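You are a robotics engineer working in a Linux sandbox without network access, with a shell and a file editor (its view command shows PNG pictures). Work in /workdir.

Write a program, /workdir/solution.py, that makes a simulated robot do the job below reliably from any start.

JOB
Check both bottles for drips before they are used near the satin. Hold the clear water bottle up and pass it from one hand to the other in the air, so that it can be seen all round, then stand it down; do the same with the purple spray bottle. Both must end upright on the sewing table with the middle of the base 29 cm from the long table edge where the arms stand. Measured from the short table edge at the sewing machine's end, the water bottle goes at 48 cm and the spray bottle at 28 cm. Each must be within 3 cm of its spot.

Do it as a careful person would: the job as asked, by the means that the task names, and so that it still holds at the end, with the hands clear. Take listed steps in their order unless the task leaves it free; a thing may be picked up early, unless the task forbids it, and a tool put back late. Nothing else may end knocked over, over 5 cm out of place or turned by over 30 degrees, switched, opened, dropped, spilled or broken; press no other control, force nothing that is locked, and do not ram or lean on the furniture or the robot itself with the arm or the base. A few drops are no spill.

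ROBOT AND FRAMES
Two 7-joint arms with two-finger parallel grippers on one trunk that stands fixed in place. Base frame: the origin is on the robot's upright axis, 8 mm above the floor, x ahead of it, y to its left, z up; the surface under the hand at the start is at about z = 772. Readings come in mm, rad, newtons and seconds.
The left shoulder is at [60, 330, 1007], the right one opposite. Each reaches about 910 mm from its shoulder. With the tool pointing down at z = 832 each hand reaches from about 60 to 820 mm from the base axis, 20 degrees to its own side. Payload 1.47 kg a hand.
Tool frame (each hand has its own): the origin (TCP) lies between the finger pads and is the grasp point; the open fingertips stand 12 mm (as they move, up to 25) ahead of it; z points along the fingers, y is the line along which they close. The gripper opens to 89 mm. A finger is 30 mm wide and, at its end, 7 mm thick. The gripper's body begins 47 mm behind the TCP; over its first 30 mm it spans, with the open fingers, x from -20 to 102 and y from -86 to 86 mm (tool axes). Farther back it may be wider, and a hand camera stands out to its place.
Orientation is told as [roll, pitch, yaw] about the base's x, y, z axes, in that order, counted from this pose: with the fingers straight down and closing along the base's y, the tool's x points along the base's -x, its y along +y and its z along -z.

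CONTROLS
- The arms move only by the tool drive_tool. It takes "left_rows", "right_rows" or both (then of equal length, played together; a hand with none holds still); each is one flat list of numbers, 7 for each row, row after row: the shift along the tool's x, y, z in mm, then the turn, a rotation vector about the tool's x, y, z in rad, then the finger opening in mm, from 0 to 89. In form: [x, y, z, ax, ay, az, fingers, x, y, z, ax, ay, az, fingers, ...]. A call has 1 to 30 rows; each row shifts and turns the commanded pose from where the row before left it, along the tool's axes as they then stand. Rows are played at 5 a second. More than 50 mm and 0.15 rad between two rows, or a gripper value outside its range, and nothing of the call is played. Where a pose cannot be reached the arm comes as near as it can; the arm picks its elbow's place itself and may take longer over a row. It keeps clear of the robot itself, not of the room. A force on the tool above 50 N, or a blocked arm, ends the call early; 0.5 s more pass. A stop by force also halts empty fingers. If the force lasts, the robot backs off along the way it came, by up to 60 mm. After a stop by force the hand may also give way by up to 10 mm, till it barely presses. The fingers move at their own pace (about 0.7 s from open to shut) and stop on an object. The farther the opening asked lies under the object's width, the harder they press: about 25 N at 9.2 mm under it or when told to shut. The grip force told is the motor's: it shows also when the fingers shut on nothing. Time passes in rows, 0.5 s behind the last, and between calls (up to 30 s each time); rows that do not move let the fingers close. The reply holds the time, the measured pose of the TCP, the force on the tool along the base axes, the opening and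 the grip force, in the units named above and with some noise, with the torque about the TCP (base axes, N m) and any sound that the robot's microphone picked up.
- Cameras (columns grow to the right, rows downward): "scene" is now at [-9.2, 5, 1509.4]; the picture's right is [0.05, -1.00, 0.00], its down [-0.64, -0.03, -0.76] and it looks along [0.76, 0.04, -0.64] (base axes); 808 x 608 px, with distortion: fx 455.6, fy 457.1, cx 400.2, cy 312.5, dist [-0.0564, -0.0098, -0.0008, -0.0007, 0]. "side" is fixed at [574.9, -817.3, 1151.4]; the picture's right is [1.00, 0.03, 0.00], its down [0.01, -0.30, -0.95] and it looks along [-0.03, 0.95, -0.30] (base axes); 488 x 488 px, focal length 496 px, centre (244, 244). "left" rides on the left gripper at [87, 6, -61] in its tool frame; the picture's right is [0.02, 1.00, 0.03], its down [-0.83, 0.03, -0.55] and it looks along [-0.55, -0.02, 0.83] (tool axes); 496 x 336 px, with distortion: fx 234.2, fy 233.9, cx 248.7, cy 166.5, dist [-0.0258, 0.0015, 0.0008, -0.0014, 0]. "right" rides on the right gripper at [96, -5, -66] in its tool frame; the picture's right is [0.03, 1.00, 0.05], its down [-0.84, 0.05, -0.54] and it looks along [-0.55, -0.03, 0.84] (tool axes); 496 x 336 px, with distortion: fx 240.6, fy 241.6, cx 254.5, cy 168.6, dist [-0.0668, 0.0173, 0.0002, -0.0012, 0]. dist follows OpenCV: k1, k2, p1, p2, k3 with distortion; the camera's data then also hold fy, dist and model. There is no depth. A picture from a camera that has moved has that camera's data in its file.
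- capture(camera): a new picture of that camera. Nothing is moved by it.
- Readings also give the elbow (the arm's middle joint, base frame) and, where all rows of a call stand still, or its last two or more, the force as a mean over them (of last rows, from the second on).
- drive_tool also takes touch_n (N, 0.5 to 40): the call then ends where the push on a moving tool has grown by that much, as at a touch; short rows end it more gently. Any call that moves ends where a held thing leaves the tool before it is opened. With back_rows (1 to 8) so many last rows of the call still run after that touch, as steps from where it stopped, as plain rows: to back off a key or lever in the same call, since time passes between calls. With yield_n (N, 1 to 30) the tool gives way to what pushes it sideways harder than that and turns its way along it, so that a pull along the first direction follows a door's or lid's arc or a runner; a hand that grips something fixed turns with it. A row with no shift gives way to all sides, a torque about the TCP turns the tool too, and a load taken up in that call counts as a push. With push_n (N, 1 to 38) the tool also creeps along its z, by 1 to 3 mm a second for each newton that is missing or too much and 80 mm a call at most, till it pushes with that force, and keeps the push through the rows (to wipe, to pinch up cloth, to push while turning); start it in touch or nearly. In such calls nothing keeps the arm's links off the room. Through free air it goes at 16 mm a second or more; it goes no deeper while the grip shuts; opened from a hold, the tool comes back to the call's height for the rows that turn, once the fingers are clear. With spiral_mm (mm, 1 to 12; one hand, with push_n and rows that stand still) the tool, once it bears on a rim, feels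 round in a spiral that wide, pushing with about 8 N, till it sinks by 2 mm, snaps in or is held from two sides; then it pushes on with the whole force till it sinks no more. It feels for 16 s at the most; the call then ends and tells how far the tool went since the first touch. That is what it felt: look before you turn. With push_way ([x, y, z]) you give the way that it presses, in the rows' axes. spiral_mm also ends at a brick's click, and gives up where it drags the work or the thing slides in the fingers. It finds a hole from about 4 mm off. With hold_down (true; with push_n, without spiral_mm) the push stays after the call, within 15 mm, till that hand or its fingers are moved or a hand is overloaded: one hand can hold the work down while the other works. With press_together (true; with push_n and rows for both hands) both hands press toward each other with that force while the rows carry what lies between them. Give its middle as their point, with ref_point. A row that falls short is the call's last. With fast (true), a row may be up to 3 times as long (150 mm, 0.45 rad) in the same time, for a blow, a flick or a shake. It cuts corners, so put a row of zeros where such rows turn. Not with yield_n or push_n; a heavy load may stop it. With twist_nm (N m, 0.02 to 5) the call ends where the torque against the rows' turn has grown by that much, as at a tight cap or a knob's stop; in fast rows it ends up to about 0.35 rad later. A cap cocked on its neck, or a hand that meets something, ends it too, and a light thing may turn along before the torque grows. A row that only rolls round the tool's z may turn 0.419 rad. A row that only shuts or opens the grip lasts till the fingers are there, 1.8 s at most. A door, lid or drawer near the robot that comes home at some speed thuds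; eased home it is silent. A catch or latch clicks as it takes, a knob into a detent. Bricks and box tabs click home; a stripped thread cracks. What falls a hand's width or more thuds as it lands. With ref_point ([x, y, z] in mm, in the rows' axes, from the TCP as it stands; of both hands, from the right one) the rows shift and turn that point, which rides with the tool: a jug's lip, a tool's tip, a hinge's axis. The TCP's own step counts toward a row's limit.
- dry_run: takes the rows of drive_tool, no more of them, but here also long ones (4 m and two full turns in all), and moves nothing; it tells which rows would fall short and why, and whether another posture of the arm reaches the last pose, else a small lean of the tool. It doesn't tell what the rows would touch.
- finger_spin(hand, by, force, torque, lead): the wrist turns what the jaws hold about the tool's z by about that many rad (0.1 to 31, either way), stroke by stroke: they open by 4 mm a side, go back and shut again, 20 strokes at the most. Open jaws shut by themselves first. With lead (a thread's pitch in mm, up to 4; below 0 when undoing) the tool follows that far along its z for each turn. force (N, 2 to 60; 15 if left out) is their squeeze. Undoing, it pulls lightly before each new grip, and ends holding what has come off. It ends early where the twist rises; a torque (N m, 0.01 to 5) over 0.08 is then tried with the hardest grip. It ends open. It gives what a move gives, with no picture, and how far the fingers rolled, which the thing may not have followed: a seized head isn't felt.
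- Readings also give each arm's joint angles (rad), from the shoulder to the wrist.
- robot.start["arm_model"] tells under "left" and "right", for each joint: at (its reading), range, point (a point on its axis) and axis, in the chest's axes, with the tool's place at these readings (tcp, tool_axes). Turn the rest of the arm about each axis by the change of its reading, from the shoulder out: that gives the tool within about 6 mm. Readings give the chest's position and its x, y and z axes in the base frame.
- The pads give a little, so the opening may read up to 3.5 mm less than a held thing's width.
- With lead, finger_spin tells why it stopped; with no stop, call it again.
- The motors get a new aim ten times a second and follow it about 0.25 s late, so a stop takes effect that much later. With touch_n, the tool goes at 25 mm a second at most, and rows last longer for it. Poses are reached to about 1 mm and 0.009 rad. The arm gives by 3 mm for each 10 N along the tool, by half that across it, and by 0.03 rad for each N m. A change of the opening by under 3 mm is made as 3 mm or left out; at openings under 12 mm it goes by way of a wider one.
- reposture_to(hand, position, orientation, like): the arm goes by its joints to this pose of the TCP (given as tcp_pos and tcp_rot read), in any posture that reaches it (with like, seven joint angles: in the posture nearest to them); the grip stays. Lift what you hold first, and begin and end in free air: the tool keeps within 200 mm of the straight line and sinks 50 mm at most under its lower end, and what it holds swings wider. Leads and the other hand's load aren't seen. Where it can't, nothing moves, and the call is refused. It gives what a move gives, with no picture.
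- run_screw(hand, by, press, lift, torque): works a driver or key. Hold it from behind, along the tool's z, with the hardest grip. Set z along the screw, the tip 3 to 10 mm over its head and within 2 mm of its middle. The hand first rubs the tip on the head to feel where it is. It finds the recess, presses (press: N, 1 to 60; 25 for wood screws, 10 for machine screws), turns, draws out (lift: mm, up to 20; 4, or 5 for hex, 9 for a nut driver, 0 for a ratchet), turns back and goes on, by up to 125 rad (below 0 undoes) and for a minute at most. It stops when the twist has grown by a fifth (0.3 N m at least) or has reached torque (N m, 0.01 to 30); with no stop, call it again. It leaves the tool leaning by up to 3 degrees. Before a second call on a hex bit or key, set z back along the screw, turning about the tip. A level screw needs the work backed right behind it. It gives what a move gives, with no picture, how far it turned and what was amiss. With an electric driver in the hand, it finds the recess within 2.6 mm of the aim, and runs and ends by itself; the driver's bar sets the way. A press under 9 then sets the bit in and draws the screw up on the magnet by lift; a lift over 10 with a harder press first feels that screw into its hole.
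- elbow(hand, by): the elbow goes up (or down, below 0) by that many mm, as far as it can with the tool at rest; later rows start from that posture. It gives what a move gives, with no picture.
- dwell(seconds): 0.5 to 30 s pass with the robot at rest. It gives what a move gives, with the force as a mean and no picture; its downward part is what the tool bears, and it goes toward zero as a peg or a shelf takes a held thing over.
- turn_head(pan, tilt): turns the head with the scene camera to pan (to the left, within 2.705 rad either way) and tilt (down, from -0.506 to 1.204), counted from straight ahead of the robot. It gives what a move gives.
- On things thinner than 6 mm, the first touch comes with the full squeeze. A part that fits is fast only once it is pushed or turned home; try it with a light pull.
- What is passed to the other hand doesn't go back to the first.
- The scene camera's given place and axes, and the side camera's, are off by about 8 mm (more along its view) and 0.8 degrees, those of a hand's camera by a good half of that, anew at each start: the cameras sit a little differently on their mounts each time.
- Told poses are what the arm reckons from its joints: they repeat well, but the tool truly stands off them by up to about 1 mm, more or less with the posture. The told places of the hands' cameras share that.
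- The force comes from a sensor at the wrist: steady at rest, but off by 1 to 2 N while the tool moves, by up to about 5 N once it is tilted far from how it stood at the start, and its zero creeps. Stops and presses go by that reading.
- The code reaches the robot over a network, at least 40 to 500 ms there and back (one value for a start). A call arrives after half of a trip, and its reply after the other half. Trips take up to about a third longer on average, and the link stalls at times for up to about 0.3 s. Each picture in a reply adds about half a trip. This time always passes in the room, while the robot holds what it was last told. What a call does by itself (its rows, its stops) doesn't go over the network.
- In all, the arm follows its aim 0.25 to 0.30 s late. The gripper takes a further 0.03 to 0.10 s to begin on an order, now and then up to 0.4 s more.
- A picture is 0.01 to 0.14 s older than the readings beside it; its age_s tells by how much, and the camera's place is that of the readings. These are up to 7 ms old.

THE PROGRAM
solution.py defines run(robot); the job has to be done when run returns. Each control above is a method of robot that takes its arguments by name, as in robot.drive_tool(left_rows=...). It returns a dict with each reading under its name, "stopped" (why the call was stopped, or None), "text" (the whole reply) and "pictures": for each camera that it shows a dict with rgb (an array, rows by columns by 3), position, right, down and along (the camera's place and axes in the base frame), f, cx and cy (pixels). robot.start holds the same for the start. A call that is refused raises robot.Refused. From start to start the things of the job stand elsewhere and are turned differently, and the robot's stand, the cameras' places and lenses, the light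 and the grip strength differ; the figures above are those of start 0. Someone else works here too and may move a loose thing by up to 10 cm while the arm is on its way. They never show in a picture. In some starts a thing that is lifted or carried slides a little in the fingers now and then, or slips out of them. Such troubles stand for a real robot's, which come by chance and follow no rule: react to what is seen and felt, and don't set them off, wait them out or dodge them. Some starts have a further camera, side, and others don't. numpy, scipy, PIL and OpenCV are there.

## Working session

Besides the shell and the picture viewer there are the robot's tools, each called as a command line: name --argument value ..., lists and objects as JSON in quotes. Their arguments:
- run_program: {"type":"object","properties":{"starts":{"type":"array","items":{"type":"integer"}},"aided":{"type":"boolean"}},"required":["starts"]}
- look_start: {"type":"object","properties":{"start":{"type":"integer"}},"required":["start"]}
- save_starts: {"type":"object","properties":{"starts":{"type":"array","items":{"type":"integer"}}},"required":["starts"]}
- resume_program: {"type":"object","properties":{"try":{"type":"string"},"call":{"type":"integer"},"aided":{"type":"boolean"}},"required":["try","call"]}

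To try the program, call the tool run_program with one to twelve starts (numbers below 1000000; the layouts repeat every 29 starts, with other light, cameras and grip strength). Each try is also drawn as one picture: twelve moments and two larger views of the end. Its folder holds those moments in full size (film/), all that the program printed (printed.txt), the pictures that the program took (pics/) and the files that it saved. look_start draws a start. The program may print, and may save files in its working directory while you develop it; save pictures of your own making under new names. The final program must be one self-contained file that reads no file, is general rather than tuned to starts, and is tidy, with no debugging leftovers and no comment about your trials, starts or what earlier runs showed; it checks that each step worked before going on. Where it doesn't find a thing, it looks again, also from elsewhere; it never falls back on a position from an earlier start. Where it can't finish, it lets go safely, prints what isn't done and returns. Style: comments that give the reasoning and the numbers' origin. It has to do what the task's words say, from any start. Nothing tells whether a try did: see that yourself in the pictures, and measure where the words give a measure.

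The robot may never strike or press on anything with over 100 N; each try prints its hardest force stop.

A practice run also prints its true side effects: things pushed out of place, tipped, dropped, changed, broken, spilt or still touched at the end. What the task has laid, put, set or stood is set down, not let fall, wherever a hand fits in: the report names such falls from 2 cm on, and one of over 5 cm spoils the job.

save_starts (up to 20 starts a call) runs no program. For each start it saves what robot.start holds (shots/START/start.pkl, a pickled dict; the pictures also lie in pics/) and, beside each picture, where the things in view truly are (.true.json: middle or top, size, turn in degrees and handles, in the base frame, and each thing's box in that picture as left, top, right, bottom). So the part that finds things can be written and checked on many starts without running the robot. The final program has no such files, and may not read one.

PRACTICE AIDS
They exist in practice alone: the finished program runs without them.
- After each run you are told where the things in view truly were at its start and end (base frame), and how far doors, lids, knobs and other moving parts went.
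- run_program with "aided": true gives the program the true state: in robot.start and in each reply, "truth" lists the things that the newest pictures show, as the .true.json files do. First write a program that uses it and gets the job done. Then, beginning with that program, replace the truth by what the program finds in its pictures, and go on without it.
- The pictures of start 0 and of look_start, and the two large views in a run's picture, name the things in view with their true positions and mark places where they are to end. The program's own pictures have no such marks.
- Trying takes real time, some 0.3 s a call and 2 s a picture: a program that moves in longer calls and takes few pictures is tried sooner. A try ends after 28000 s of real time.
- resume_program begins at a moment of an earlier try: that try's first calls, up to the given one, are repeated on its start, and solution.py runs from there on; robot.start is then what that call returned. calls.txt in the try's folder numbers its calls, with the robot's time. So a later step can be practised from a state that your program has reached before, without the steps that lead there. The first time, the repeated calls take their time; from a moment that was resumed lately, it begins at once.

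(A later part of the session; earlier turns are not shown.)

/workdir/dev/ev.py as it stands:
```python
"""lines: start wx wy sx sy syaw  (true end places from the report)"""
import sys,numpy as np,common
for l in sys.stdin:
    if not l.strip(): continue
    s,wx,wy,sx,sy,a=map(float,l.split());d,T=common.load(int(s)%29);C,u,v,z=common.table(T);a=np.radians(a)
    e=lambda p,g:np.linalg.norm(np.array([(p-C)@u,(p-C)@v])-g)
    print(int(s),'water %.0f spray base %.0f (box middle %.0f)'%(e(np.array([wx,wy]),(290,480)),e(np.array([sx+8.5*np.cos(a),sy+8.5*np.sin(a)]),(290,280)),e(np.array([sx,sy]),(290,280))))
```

```bash
cd /workdir/dev && python ev.py <<'E'
3024 535 -67 531 123 60
3025 548 -117 559 71 75
3026 555 -256 568 -64 75
3027 501 -145 514 51 60
3028 553 -111 541 79 60
3029 527 -93 506 100 60
3030 538 -212 557 -20 75
3031 497 -137 496 66 -180
3032 580 -143 594 52 150
3033 536 -79 561 114 150
3034 547 -120 535 72 90
3035 572 -204 597 -7 135
E
cd ..; md5sum solution.py runs/028_start3035/solution.py; python - <<'E'
import cv2,glob,numpy as np
rows=[]
for s in (3025,3026,3032,3034):
    fs=sorted(glob.glob(f'runs/028_start{s}/pics/*_scene.png'))[7:]
    ims=[]
    for f in fs:
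        i=cv2.resize(cv2.imread(f)[90:450,260:520],(117,162),interpolation=cv2.INTER_AREA)
        cv2.putText(i,f'{s} {f[-13:-10]}',(2,11),0,0.38,(0,255,0),1); ims.append(i)
    ims+= [np.zeros_like(ims[0])]*(14-len(ims)); rows.append(np.hstack(ims[:14]))
cv2.imwrite('/tmp/slips.png',np.vstack(rows))
E
```

```text
3024 water 3 spray base 1 (box middle 8)
3025 water 4 spray base 2 (box middle 8)
3026 water 3 spray base 4 (box middle 6)
3027 water 2 spray base 5 (box middle 3)
3028 water 5 spray base 4 (box middle 5)
3029 water 3 spray base 4 (box middle 5)
3030 water 2 spray base 3 (box middle 7)
3031 water 4 spray base 5 (box middle 11)
3032 water 4 spray base 3 (box middle 10)
3033 water 4 spray base 2 (box middle 9)
3034 water 4 spray base 3 (box middle 6)
3035 water 2 spray base 4 (box middle 6)
35876c09456bec1e18ce125edac4989a  solution.py
35876c09456bec1e18ce125edac4989a  runs/028_start3035/solution.py
```

View /tmp/slips.png

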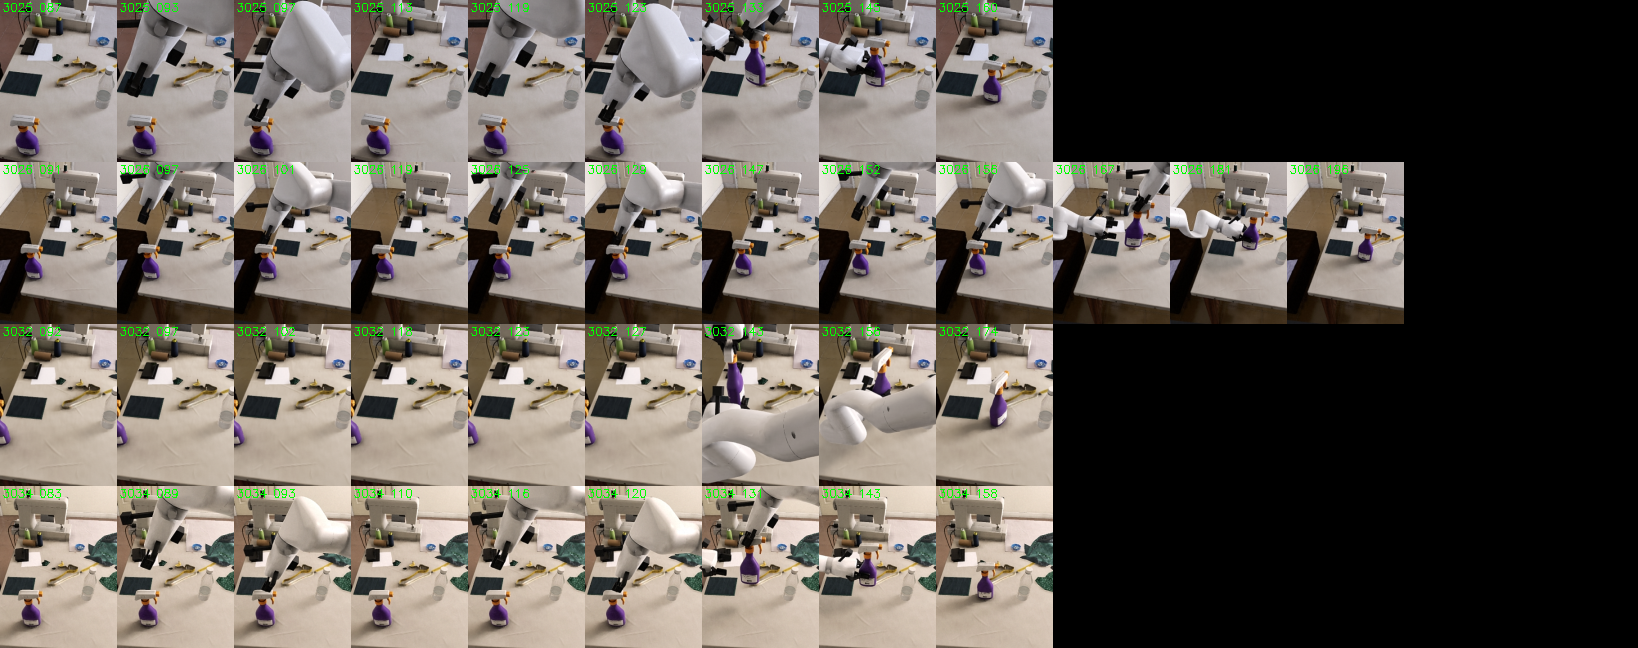

